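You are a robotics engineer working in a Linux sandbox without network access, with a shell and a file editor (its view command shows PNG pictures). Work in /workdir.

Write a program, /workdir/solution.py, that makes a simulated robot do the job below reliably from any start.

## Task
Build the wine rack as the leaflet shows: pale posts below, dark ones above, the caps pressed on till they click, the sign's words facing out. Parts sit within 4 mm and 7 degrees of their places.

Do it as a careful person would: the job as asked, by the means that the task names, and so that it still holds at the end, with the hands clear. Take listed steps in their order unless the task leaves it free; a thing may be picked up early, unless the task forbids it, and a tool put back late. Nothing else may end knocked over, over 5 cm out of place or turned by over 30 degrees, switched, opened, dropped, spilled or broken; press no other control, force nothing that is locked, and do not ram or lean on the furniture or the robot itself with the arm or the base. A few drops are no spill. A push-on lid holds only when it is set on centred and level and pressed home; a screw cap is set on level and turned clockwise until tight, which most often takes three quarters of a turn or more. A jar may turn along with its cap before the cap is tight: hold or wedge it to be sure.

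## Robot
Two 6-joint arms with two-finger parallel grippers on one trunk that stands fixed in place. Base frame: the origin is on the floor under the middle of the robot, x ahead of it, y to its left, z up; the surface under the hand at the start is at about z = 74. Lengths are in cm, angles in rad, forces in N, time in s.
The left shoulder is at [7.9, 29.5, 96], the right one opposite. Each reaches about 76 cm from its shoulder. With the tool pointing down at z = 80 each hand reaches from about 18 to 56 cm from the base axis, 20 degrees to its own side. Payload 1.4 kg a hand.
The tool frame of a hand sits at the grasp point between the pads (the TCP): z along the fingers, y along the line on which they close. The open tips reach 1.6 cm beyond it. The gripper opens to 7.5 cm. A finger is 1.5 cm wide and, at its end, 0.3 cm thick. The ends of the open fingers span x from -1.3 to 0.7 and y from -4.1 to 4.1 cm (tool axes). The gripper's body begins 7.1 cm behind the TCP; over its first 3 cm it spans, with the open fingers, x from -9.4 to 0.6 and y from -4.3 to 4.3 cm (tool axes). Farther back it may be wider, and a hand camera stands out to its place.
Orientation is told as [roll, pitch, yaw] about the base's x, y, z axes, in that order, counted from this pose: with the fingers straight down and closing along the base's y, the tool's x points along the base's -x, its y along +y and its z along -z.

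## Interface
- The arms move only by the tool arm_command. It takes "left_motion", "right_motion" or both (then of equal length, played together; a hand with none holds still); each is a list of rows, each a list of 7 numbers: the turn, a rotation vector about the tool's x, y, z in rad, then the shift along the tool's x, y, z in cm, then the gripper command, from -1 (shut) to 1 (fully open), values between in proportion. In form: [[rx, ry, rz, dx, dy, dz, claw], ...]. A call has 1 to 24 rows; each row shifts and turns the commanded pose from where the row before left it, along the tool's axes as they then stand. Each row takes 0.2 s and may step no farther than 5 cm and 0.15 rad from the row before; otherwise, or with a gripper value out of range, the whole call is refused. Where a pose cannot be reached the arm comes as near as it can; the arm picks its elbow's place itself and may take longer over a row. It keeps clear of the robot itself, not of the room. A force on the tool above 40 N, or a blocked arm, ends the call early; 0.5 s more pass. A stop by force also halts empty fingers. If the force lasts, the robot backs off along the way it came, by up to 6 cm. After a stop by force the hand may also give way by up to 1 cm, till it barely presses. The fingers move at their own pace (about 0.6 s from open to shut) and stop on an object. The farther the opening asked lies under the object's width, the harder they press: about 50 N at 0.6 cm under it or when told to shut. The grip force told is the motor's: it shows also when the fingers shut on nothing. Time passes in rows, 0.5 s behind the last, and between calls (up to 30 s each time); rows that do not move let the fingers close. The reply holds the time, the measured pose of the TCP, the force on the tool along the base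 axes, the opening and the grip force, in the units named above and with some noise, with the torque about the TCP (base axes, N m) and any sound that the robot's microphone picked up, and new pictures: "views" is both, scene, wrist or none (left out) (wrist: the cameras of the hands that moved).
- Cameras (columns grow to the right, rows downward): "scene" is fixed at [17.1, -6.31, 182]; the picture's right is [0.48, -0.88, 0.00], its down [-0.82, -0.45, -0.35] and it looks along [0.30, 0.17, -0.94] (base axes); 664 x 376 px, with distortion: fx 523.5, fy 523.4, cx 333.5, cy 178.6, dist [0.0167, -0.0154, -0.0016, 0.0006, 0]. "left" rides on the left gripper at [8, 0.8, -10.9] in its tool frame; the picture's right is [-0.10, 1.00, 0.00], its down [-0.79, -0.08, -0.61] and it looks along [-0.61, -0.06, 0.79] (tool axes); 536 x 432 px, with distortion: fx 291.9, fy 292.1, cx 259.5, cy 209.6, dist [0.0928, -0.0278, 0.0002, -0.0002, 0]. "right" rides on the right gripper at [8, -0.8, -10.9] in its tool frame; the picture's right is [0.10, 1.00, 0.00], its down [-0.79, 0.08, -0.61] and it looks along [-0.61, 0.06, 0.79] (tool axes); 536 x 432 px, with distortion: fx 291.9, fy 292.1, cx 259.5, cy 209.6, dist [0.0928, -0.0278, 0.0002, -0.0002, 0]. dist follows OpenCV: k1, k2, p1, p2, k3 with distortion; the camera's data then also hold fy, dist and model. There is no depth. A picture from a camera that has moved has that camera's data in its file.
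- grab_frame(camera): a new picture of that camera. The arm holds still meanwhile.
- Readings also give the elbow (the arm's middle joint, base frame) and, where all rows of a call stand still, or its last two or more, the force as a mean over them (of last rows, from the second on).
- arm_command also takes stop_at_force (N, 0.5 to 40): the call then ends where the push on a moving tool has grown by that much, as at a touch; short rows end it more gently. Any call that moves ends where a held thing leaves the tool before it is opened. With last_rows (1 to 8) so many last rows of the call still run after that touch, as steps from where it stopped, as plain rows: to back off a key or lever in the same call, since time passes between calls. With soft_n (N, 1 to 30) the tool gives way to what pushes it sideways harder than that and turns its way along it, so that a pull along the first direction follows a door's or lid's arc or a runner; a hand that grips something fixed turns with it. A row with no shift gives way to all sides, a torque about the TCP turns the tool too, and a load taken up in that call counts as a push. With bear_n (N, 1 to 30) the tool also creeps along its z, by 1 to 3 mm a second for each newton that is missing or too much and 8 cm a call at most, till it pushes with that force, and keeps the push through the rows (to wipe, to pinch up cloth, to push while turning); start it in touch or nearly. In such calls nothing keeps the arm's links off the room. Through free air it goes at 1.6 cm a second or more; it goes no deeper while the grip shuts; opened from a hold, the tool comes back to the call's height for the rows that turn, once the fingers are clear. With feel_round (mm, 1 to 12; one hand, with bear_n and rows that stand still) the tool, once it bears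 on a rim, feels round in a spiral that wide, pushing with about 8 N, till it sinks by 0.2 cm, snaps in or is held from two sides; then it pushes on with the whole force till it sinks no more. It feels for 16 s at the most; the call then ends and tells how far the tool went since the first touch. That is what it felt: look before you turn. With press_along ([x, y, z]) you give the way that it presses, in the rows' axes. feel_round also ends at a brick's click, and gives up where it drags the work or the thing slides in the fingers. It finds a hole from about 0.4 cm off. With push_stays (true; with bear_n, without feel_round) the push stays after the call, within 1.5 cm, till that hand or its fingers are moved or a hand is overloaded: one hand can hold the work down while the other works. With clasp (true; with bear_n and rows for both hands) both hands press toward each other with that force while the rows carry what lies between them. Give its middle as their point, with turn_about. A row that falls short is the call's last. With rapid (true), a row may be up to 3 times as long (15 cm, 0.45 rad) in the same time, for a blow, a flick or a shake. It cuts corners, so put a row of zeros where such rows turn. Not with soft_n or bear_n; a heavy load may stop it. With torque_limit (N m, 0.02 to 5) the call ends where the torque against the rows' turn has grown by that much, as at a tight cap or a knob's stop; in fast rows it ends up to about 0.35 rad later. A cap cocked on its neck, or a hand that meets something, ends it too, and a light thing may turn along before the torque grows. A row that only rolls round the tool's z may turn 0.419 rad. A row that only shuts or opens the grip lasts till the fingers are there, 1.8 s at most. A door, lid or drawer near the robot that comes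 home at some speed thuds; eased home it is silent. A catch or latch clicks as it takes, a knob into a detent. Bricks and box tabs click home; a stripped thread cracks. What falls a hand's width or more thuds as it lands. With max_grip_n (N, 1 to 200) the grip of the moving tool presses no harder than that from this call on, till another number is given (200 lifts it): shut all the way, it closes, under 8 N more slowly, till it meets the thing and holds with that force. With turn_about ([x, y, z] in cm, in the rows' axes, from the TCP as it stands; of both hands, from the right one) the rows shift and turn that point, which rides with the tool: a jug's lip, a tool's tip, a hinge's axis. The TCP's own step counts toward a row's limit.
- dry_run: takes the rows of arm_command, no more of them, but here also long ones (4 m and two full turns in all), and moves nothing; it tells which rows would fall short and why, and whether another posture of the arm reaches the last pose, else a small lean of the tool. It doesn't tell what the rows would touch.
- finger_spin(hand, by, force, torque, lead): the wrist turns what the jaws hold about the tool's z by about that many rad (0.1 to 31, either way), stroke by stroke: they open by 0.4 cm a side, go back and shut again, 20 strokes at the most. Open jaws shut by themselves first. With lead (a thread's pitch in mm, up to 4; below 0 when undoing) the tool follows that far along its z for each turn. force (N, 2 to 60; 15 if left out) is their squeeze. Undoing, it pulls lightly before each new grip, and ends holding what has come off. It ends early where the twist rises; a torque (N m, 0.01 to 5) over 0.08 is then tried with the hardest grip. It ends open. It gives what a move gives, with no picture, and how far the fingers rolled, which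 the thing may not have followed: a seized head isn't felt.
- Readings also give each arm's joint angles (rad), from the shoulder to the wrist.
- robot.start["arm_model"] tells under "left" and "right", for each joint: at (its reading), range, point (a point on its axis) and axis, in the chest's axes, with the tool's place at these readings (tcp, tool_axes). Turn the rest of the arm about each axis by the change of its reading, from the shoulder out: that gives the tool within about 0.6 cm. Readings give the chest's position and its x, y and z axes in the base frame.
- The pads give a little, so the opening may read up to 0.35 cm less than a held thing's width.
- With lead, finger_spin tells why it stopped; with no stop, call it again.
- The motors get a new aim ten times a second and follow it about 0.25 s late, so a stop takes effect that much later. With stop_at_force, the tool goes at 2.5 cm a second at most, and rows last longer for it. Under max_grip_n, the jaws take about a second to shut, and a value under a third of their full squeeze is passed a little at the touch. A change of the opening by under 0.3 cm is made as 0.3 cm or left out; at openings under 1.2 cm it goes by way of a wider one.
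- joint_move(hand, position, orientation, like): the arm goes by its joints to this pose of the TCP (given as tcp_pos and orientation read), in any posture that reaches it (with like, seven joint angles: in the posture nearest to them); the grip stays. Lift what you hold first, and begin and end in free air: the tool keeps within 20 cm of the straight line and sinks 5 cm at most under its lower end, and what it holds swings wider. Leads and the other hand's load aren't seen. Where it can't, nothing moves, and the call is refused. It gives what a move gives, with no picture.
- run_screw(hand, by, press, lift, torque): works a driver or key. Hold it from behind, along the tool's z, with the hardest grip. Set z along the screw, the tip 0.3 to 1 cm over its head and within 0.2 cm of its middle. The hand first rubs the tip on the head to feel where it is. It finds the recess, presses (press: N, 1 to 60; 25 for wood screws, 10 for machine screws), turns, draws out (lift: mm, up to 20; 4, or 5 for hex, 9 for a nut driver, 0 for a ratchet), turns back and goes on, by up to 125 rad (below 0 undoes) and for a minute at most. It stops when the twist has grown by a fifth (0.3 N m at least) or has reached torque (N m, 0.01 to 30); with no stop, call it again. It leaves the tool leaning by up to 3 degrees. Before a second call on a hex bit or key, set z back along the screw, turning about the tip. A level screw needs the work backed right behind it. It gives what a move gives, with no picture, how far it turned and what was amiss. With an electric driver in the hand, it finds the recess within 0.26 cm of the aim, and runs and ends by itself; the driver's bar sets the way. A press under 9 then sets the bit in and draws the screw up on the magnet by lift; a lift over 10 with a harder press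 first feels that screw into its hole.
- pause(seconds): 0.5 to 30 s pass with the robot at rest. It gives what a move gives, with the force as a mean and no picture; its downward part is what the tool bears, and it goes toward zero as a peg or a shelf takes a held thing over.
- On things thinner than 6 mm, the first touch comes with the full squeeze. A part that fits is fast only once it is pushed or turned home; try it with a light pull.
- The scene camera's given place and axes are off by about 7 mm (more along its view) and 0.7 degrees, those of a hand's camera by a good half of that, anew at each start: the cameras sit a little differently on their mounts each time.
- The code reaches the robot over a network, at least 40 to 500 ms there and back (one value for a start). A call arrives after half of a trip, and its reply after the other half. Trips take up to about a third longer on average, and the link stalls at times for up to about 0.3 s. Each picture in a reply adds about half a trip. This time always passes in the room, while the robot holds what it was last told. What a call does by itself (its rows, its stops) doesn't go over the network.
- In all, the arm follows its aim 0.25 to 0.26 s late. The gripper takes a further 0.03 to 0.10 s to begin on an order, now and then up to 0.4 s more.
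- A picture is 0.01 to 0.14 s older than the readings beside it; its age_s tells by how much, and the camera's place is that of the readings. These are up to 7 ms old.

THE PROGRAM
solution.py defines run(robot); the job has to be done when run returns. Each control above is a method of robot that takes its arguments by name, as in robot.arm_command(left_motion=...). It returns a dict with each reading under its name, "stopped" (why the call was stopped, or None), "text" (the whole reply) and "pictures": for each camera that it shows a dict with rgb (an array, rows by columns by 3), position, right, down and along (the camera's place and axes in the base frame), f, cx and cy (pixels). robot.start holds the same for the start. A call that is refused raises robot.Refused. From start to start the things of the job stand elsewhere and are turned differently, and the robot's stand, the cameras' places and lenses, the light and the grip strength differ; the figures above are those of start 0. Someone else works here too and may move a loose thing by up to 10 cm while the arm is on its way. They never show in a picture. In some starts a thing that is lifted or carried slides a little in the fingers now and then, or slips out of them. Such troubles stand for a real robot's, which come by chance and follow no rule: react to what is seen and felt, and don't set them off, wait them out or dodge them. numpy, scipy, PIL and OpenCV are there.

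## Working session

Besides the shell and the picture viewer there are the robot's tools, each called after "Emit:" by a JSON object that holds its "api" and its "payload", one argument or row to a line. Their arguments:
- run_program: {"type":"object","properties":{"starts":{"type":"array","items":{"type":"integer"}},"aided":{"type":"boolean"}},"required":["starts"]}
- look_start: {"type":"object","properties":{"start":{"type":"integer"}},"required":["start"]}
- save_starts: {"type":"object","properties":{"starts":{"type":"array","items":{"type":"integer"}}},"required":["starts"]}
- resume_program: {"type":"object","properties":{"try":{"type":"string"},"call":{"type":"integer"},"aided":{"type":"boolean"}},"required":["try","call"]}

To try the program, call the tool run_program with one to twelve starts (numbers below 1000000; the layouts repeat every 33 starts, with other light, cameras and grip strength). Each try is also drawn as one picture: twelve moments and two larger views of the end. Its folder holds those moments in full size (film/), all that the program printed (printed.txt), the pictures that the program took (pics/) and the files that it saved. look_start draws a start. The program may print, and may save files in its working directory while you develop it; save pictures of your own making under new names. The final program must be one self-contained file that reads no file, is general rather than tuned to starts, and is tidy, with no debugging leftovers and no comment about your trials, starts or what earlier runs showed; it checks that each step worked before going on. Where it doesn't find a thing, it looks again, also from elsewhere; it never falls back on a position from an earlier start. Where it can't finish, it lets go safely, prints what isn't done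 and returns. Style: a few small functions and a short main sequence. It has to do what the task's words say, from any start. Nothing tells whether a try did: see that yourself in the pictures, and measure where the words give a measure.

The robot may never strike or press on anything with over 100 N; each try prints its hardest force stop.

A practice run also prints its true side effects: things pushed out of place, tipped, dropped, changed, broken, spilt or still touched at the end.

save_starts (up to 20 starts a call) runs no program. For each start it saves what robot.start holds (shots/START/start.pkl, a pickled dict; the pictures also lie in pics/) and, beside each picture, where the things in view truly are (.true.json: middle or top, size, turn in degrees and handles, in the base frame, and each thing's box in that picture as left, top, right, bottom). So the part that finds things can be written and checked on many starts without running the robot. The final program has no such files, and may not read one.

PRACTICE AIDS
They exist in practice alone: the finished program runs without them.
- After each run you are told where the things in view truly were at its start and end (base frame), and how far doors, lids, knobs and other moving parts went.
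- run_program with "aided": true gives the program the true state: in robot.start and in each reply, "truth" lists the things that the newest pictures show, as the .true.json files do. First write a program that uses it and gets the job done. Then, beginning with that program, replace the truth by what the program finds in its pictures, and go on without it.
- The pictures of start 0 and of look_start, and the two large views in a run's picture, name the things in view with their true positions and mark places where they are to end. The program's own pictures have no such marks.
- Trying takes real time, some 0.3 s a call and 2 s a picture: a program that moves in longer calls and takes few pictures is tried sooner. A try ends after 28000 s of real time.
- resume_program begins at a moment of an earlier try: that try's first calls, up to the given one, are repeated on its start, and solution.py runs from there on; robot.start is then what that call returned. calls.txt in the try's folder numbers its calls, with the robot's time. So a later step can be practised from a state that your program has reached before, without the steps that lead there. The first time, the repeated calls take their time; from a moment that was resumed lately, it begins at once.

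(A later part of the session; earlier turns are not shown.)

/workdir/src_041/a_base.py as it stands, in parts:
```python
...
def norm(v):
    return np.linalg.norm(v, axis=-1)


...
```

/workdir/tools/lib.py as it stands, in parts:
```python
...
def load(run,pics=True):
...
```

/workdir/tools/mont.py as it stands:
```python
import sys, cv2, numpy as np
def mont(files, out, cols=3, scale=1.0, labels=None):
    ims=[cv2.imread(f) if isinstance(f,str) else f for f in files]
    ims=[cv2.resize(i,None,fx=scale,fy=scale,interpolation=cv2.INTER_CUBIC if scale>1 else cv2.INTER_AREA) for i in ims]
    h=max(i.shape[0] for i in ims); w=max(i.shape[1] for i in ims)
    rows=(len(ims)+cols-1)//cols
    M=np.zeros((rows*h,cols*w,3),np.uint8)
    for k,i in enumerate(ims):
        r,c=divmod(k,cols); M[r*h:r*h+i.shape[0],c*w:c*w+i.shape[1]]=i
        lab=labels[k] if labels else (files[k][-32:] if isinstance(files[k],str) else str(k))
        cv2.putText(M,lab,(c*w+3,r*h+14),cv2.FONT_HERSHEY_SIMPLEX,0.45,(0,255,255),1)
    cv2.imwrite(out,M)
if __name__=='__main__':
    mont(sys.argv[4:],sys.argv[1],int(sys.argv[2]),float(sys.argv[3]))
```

View /workdir/view/e2.png

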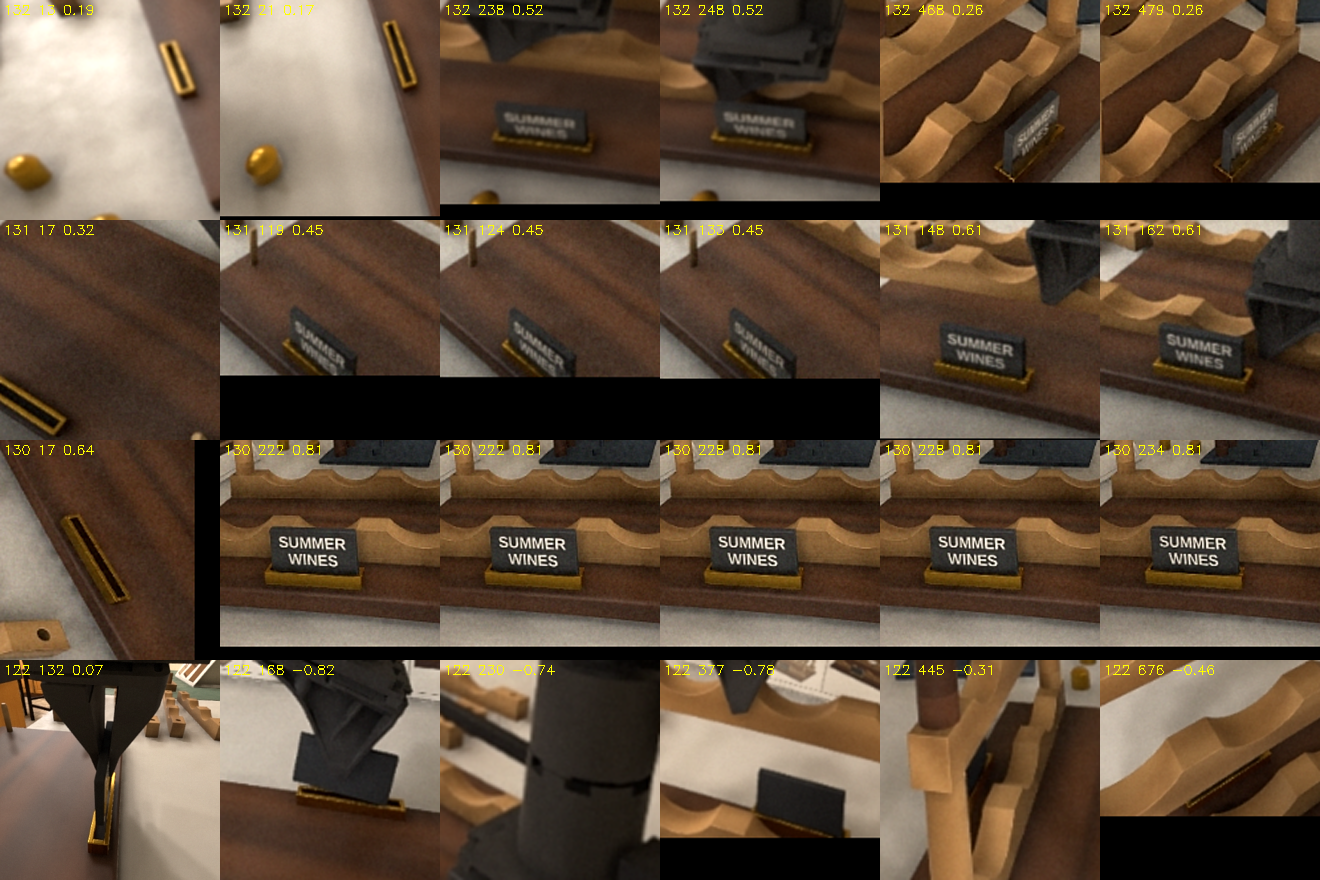

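View /workdir/runs/044_start132/film.png

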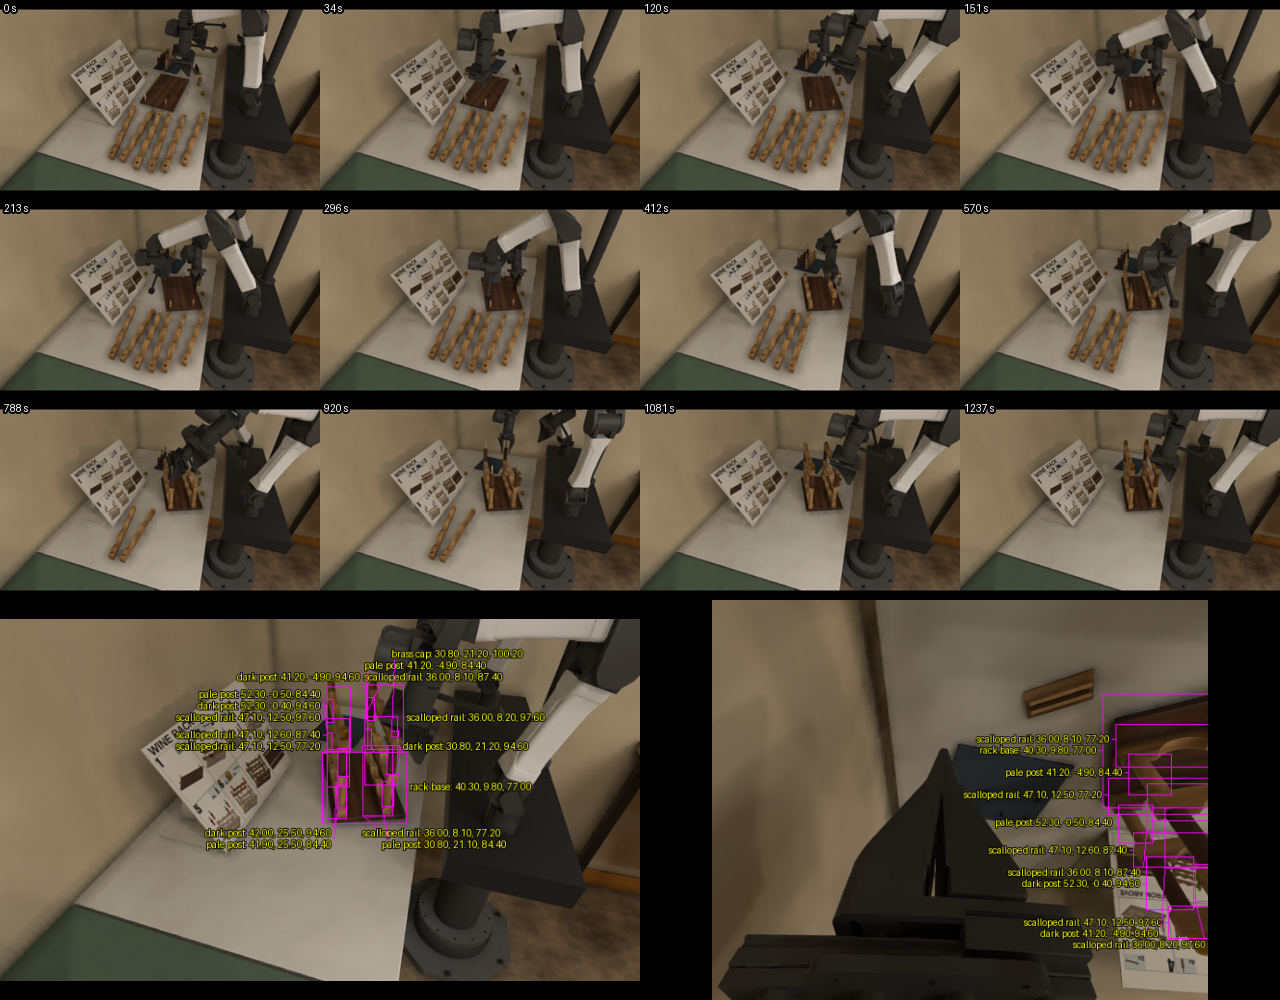

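```bash
cd /workdir; cat runs/04[234]_*/calls.txt | awk '{$1="";$2="";print}' | sort | uniq -c | sort -rn | head; ls runs/044_start132/film; cat runs/044_start132/pics/649_left.json | head -c 700; echo; grep -n "#" solution.py | grep -v "^.*# -----" | cut -c1-170 | head -70; grep -niE "trial|start [0-9]|earlier|debug|truth|open\(|pickle|imwrite" solution.py; grep -n "^import\|^from" solution.py; grep -n "print(" solution.py
python3 - <<'E'
import cv2,glob,numpy as np
f=cv2.imread(sorted(glob.glob('/workdir/runs/044_start132/film/*.png'))[-1]); print(f.shape)
h,w=f.shape[:2]
c=f[int(h*.15):int(h*.62),int(w*.45):int(w*.72)]
cv2.imwrite('/workdir/view/e1.png',cv2.resize(np.clip(c*1.8,0,255).astype(np.uint8),None,fx=4,fy=4,interpolation=cv2.INTER_CUBIC))
E
```

```text
   6795   s arm_command
      4   s joint_move
00_0s.png
01_34s.png
02_120s.png
03_151s.png
04_213s.png
05_296s.png
06_412s.png
07_570s.png
08_788s.png
09_920s.png
10_1081s.png
11_1237s.png
{"position": [30.82, 20.01, 111.66], "right": [0.4443, 0.8958, 0.0077], "down": [0.4654, -0.2382, 0.8525], "along": [0.7654, -0.3752, -0.5228], "f": 291.9, "cx": 259.5, "cy": 209.6, "fy": 292.1, "dist": [0.0928, -0.0278, 0.0002, -0.0002, 0], "model": "radial", "age_s": 0.014}
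23:MISHAPS = (Trouble, ValueError, IndexError, cv2.error)  # the others come of a picture or a plan that holds nothing usable
101:BOARD, RIM, RAIL, POST, CAP, MAT = 1.8, 2.8, 2.8, 7.4, 2.3, 0.8  # heights
102:DOWEL = 4.2  # a dowel's free length
103:ROWS, SPAN, SLOT = (-4.65, 7.35), 14.0, -8.55  # the dowels and the sign's slot on the base
104:BACKDROP = 200  # flat things are drawn behind all that stands on them
105:SCALLOP, LANDS = 8.4, (-4.2, 4.2)  # from scallop to scallop; where a rail has its full height between them
166:        self.facing = np.array([(np.ptp(p[:, 2]) == 0) * (1 if p[0, 2] else -1) for p in points])  # of flat pieces: up or down
206:        self.under = []  # the parts that are set on it
207:        self.fallen = False  # whether it lies otherwise than it stands
209:        self.pushed_from = []  # the places from which it has been pushed along the table
224:# What is unknown of an arm: joint offsets, their drift with posture, sag under gravity, its stand.
228:STIFFNESS = np.array([80, 80, 80, 11, 11, 10]) * 100.0  # N cm for each rad that a joint trails its command
229:FRICTION = np.radians([0.3, 0.62, 0.62, 0.48, 0.47, 0.42])  # how far a joint trails before it moves
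231:FINGER = np.array([(1.6, -0.7, 0.3), (-5.2, -8.2, 2.35), (-7.2, -9.4, 2.7)])  # z, the back edge's x, thickness
412:# A colour is log(red/green), log(blue/green) and log(green), against the table's. For each surface:
413:# its paint, mean and spread, and how the first number goes with the third and the second with the first.
522:        if paint == BLACK:  # the sign's words count as black, the trunk doesn't
569:        for base in (part for part in parts if part.kind == "base"):  # the slot hides the sign's foot
623:RESTING = np.array([1, 1, 0.03, 0.002, 0.002, 0.05])  # doubt about a part on the table, for 1 cm
624:SLIDING = np.array([0.8, 0.03, 0.6, 0.015, 0.1, 0.015])  # how far a held part may slide, in the tool's axes
625:MODEL_DOUBT = np.diag([0.015] * 3 + [0.001] * 3) ** 2  # what one picture cannot tell of a part
818:# For each kind: its paint, the heights at which that shows, its half length and half width.
864:        "pale post": [(0, QUARTER, 0)], "dark post": [(0, QUARTER, 0)]}  # the turns by which a kind can come to lie
1274:# Where the left and the right hand look from: x, y, z, yaw and lean in degrees.
1417:BACK = 4.5  # from how far back the fingers come in
1419:ROLLS = (0, 8, -8, 16, -16, 24, -24, 32, -32)  # by so many degrees a rail turns itself square in the closing fingers
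1450:END_GRASPS = [(grasp(x, 2.0, 0.3, lean), abs(x) / 2) for x, leans in  # these leave room for a second hand
1476:FALLEN = {  # more ways to hold parts that have fallen over
1625:IN_HAND = np.array([0.25, 0.02, 0.25, 0.006, 0.04, 0.006])  # doubt about a held part, in the tool's axes
1680:        # the slot has no lead-in: one corner goes first, and then along the slot to its end
2192:PATIENCE = 8  # so many troubles are borne in one step
749:        before, trials, rng = self.snapshot(), [], np.random.default_rng(0)
760:            trials.append((gain - bool(attempt) * (15 + 0.08 * abs(gain)), tally, self.snapshot()))
763:        _, tally, state = max(trials, key=lambda trial: trial[0])
776:            best = max(best, (counts(tally, part) @ (-0.5, 1), tally, self.snapshot()), key=lambda trial: trial[0])
924:    scene, part, views, trials = Scene(), Part(kind, np.eye(4)), [copy.copy(view) for view in views], []
940:        trials.append((hits - expected / 2, share(tally, part), part.T))
941:    return max(trials, key=lambda trial: trial[0])[1:]
946:    line, trials = np.array([[(x, -0.3, z) for x in np.linspace(-2.0, 2.0, 40)] for z in (2.9, 3.2, 3.5)]), []
959:        trials.append((score, W))
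960:    score, W = max(trials, key=lambda trial: trial[0])
961:    return W, score - max(other for other, V in trials if V[:3, 1] @ W[:3, 1] < 0)
1291:    """Fits earlier pictures one by one, each with the arms as they then stood."""
1342:    before, trials = scene.snapshot(), []
1346:        trials.append((fit_base(rig, views), scene.snapshot()))
1347:    best, state = max(trials, key=lambda trial: trial[0])
7:import contextlib
8:import copy
9:import itertools
11:import cv2
12:import numpy as np
13:from scipy import ndimage
14:from scipy.optimize import linear_sum_assignment
15:from scipy.sparse.csgraph import dijkstra
16:from scipy.spatial.transform import Rotation as Rot
824:def footprint(points, T, half, margin=0.0):
844:        plan -= (plan + 1) * footprint(PLAN, part.world(), LOOKS[part.kind][2:], 0.5)
849:        inner, near, far = (footprint(cells, flat(0, 0, 0, yaw), half, margin) for margin in (0, 0.6, 1.4))
858:        score[footprint(PLAN, T, 2 * np.array(half)) > 0] = -1
890:        possible &= (z < TABLE + 6) | (footprint(plan, base.T, LOOKS["base"][2:], 3) > 0)
1320:             if part.kind in ("mat", "stand") and footprint(T[:2, 3], part.T, LOOKS[part.kind][2:]) > 0]
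2401:        print("Stopped:", trouble)
2404:    print("Not done: " + ", ".join(empty) if empty else "The rack is built.")
(400, 640, 3)
```

View /workdir/view/e1.png

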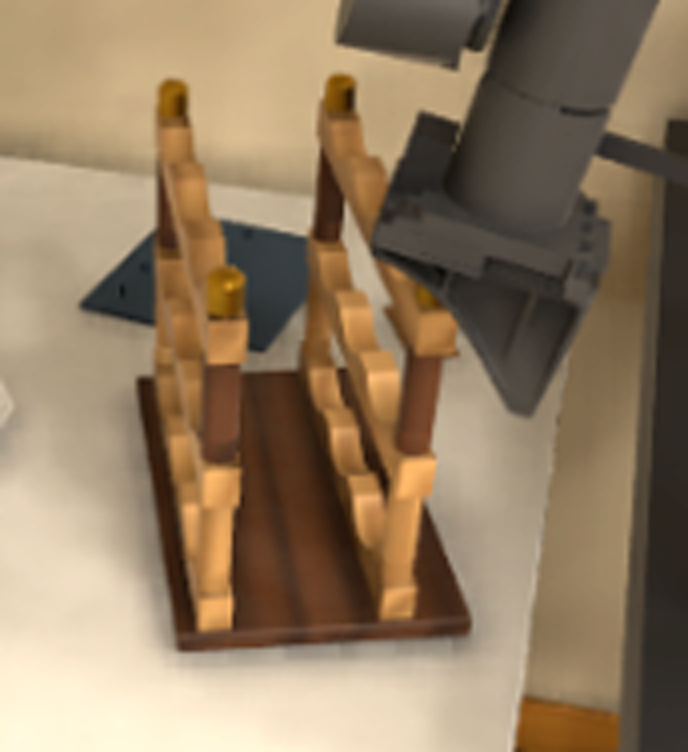

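```bash
cd /workdir; cat tools/offline.py | head -60; cat tools/seq.py; for d in runs/04[234]_*; do echo $d $(ls $d/pics/*.png | wc -l) $(awk '{d=$2-p; p=$2; if(d>14) printf "%s(%d) ",$1,d}' $d/calls.txt); done
```

```text
# replies rebuilt from the pictures of a run without a log
import sys; sys.path.insert(0,'/workdir/tools')
from lib import *
import lib,types
def opener(run,s):
    S=start(s); rig=Rig(types.SimpleNamespace(start=S)); rig.steps=leaflet(rig); mounts={a.side:a.camera.T.copy() for a in rig.arms}
    def reply(n,gaps=(0,0)):
        r={'pictures':{}}
        for a,gap in zip(rig.arms,gaps):
            f=f'/workdir/runs/{run}/pics/{n:03d}_{a.side}'; q=a.parked; T=a.chain(q)[0]
            if os.path.exists(f+'.json'):
                p=json.load(open(f+'.json')); p['rgb']=cv2.imread(f+'.png')[...,::-1].copy(); r['pictures'][a.side]=p
                T=pose(p['position'],Rot.from_matrix(np.c_[p['right'],p['down'],p['along']]).as_rotvec())@inv(mounts[a.side])
                q,ok=a.solve(T,true=False)
                if not ok:
                    Q,oks=a.solve(np.array([T]*60),np.random.default_rng(0).uniform(*a.range.T,(60,6)),true=False); q=Q[oks][np.argmin(norm(Q[oks]-a.rest))]
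            W=T@inv(DOWN)
            r.update({a.side+'_tcp_pos':T[:3,3],a.side+'_orientation':Rot.from_matrix(W[:3,:3]).as_euler('xyz'),a.side+'_joint angles':np.insert(q,2,0),a.side+'_finger_gap':gap,a.side+'_wrist_force':[0,0,0]})
        return r
    return rig,reply
# seq.py run a b [step] : the program's pictures between two numbers, upright
import sys,glob,cv2,json,numpy as np; sys.path.insert(0,'/workdir/tools')
from mont import mont
r,a,b=sys.argv[1],int(sys.argv[2]),int(sys.argv[3]); n=lambda s:int(s.split('/')[-1].split('_')[0])
F=[f for f in sorted(glob.glob(f'/workdir/runs/{r}/pics/*.png'),key=n) if a<=n(f)<=b][::int(sys.argv[4]) if len(sys.argv)>4 else 1]
mont([cv2.resize(np.clip(cv2.imread(f)[::-1,::-1]*1.25,0,255).astype(np.uint8),(268,216),interpolation=cv2.INTER_AREA) for f in F],'/workdir/view/a.png',5,1,[f.split('/')[-1][:-4]+' %.0f %.0f %.0f'%tuple(json.load(open(f[:-4]+'.json'))['position']) for f in F])
runs/042_start121 177 20(34) 380(14) 421(16) 516(15) 560(16)
runs/042_start122 195 20(17) 22(35) 315(20)
runs/042_start123 183 20(18) 29(21) 35(14) 107(33) 225(20) 408(15) 432(18)
runs/042_start124 176 20(17) 25(32)
runs/043_start125 167 20(19) 22(35) 273(28)
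runs/043_start126 162 20(35) 289(14) 312(17) 352(17)
runs/043_start127 157 20(32)
runs/043_start128 169 20(19) 28(33) 260(28)
runs/044_start129 167 20(21) 30(33) 242(20) 339(15) 437(18)
runs/044_start130 158 20(22) 22(33) 304(24)
runs/044_start131 164 20(22) 30(33)
runs/044_start132 187 20(32) 36(27) 244(16)
```

```bash
cd /workdir; python3 - <<'E'
import sys,glob,cv2,json,numpy as np; sys.path.insert(0,'tools')
from mont import mont
r='044_start132'; yaw=np.radians(-68); out=np.array([np.sin(yaw),-np.cos(yaw),0]); P=np.array([40.3,9.8,78.3])+8.55*out; C=[]
for f in glob.glob(f'runs/{r}/pics/*.json'):
    j=json.load(open(f)); d=P-j['position']; z=d@j['along']
    if z<5 or 'scene' in f: continue
    u,v=j['cx']+j['f']*(d@j['right'])/z,j['cy']+j['f']*(d@j['down'])/z
    if 0<u<536 and 0<v<432: C.append((int(f.split('/')[-1].split('_')[0]),-(d@out)/np.linalg.norm(d),f,u,v,z))
ims=[];labs=[]
for n,face,f,u,v,z in sorted(C)[-18:]:
    R=int(9*292/z); im=cv2.copyMakeBorder(cv2.imread(f[:-5]+'.png'),R,R,R,R,0)[int(v):int(v)+2*R,int(u):int(u)+2*R]
    ims.append(cv2.resize(np.clip(im[::-1,::-1]*1.5,0,255).astype(np.uint8),(220,220),interpolation=cv2.INTER_CUBIC)); labs.append(f'{f.split("/")[-1][:-5]} {face:.2f}')
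mont(ims,'view/e1.png',6,1,labs)
# all moments of the twelve tries
for k,runs in enumerate((sorted(glob.glob('runs/04[234]_*'))[:6],sorted(glob.glob('runs/04[234]_*'))[6:])):
    ims=[];labs=[]
    for d in runs:
        for f in sorted(glob.glob(d+'/film/*.png'))[4:11]:
            im=cv2.imread(f); h,w=im.shape[:2]
            ims.append(cv2.resize(np.clip(im[:int(h*.9),int(w*.2):int(w*.85)]*1.4,0,255).astype(np.uint8),(277,240),interpolation=cv2.INTER_AREA)); labs.append(d[-3:]+' '+f.split('_')[-1][:-4])
    mont(ims,f'view/f{k}.png',7,1,labs)
E
```

```text
(no output)
```

View /workdir/view/e1.png

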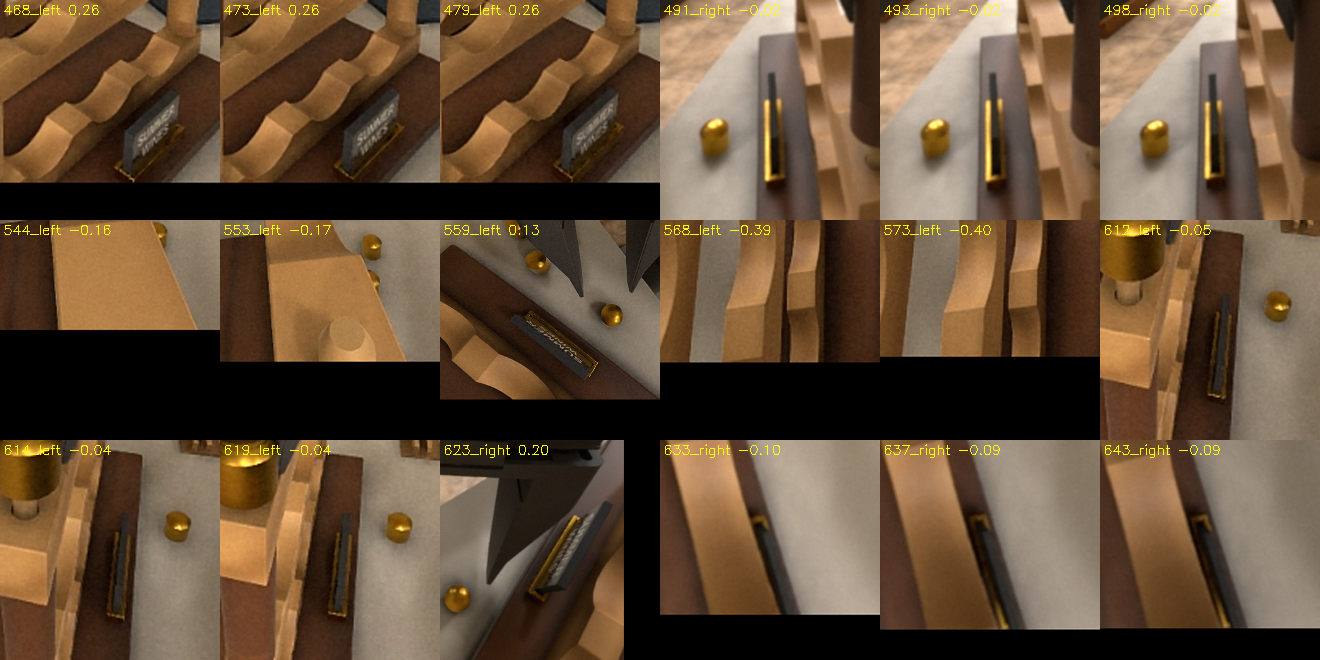

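View /workdir/view/f0.png

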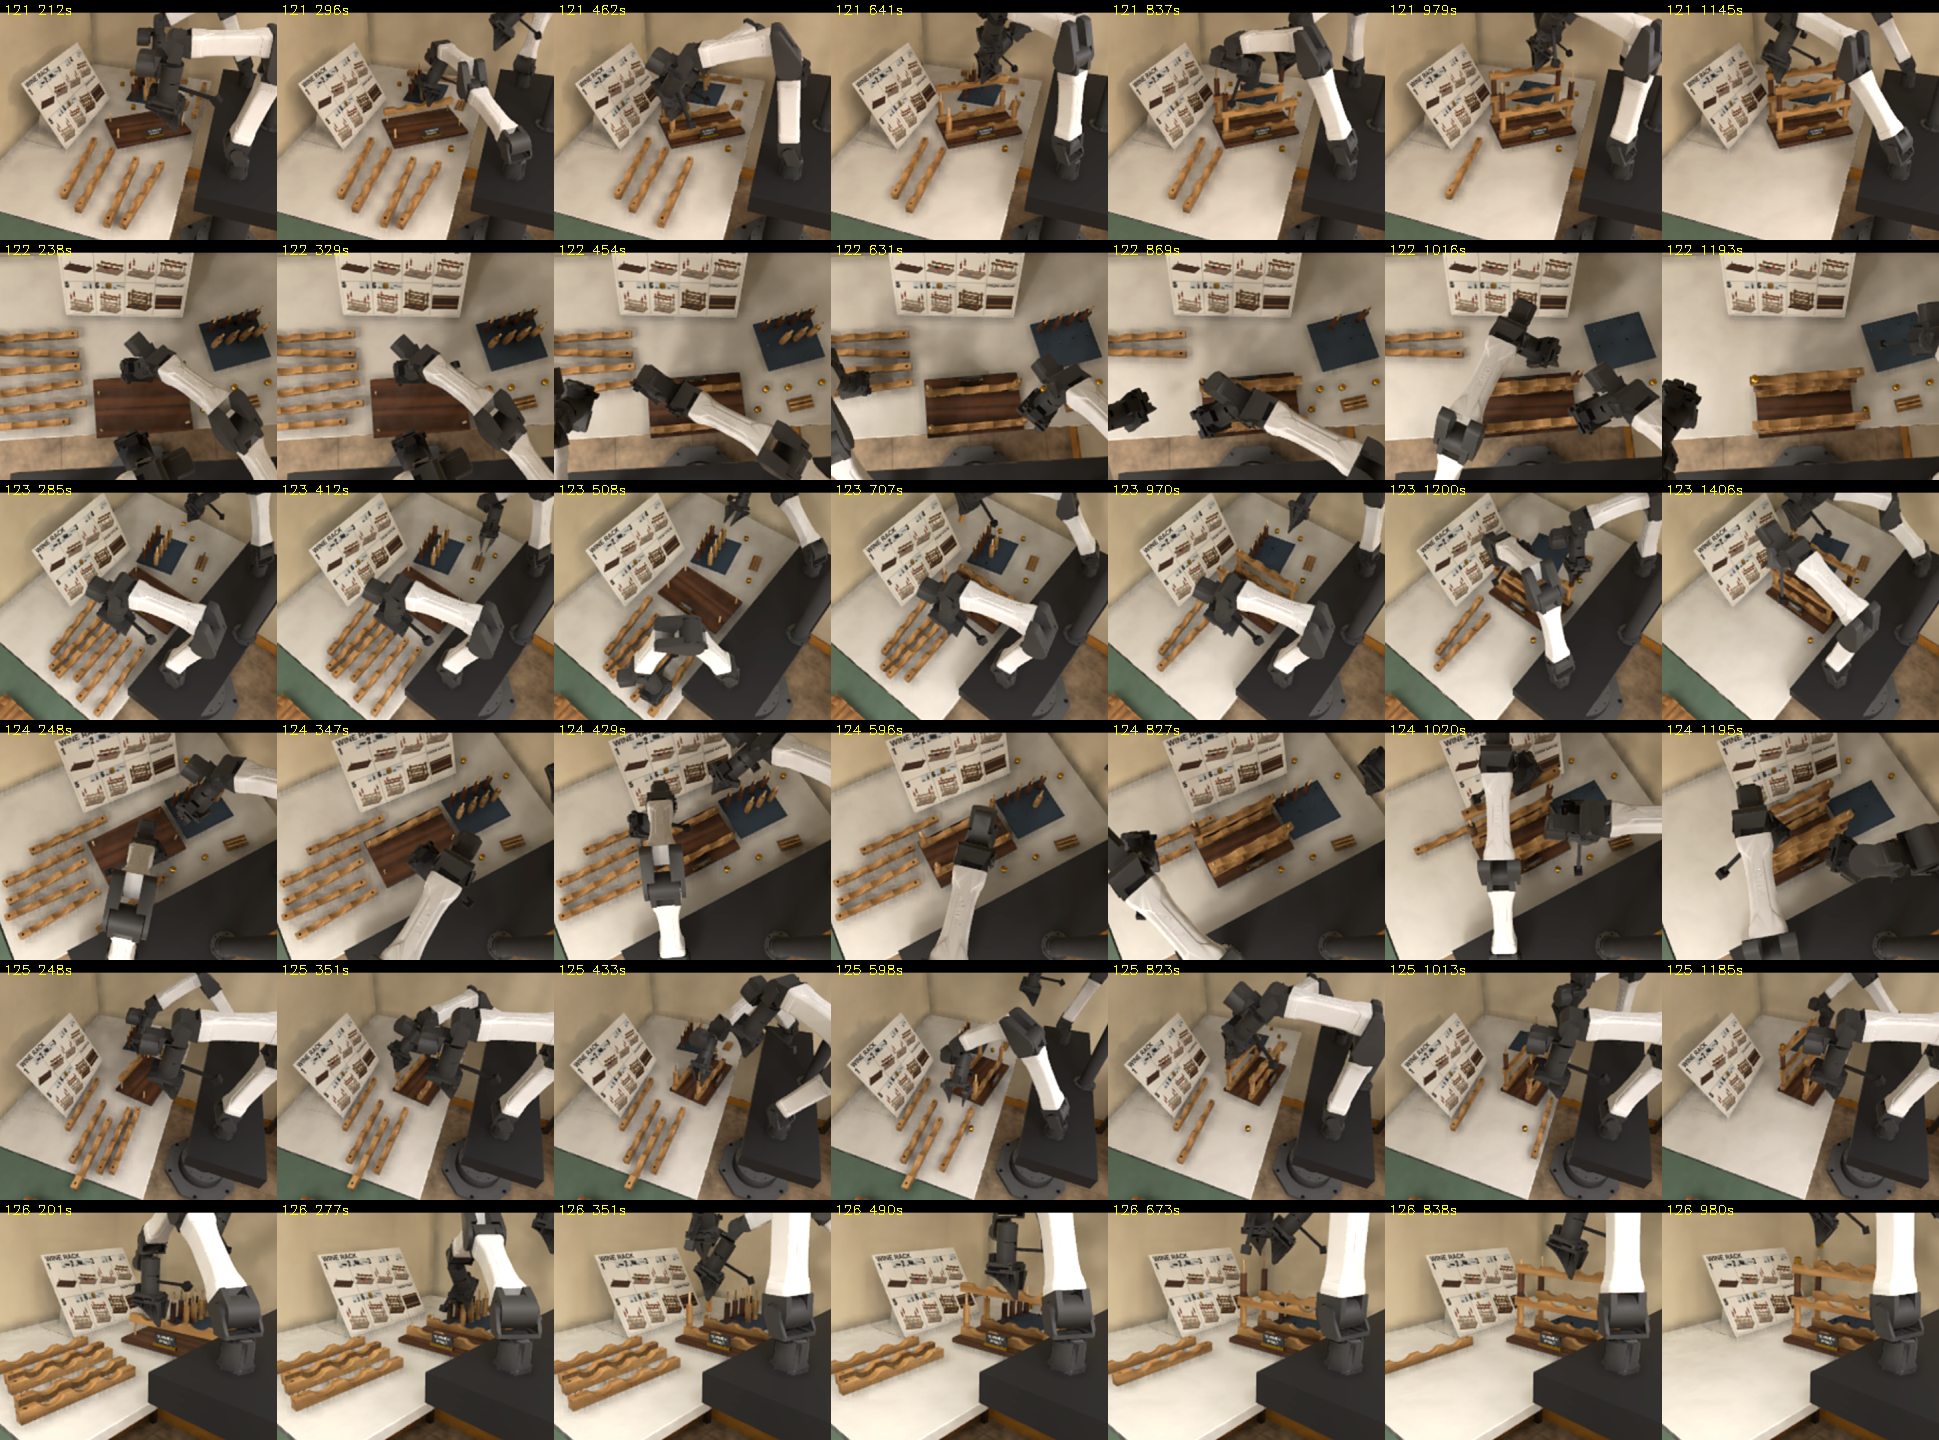

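View /workdir/view/f1.png

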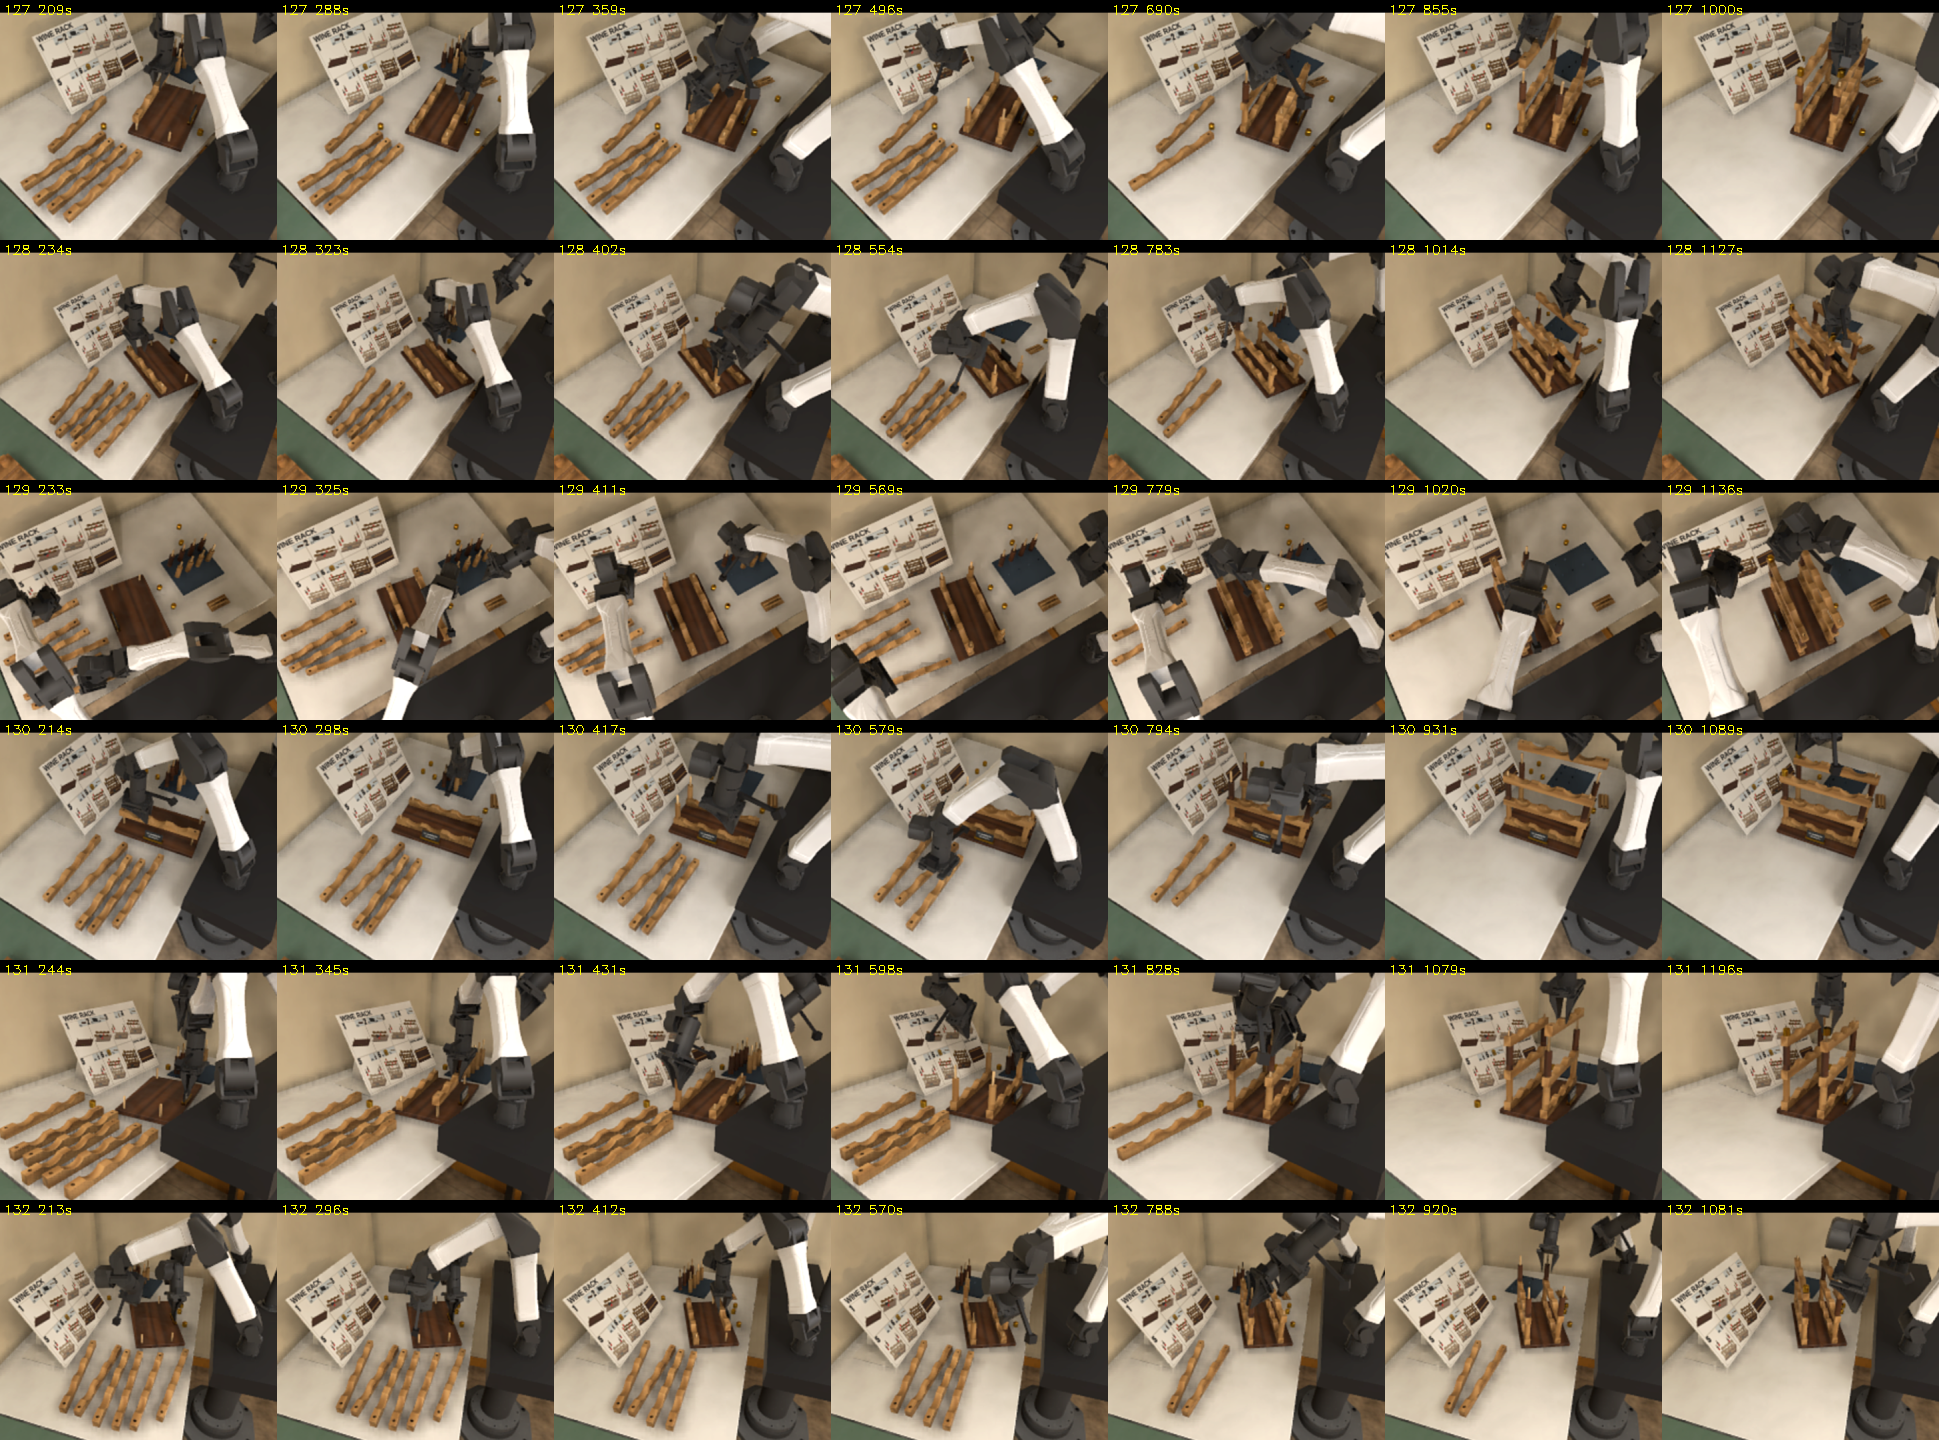

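```bash
cd /workdir; python3 tools/seq.py 042_start123 24 185 2; cp view/a.png view/e1.png; python3 tools/seq.py 043_start125 440 530 1; cp view/a.png view/e2.png
```

```text
(no output)
```

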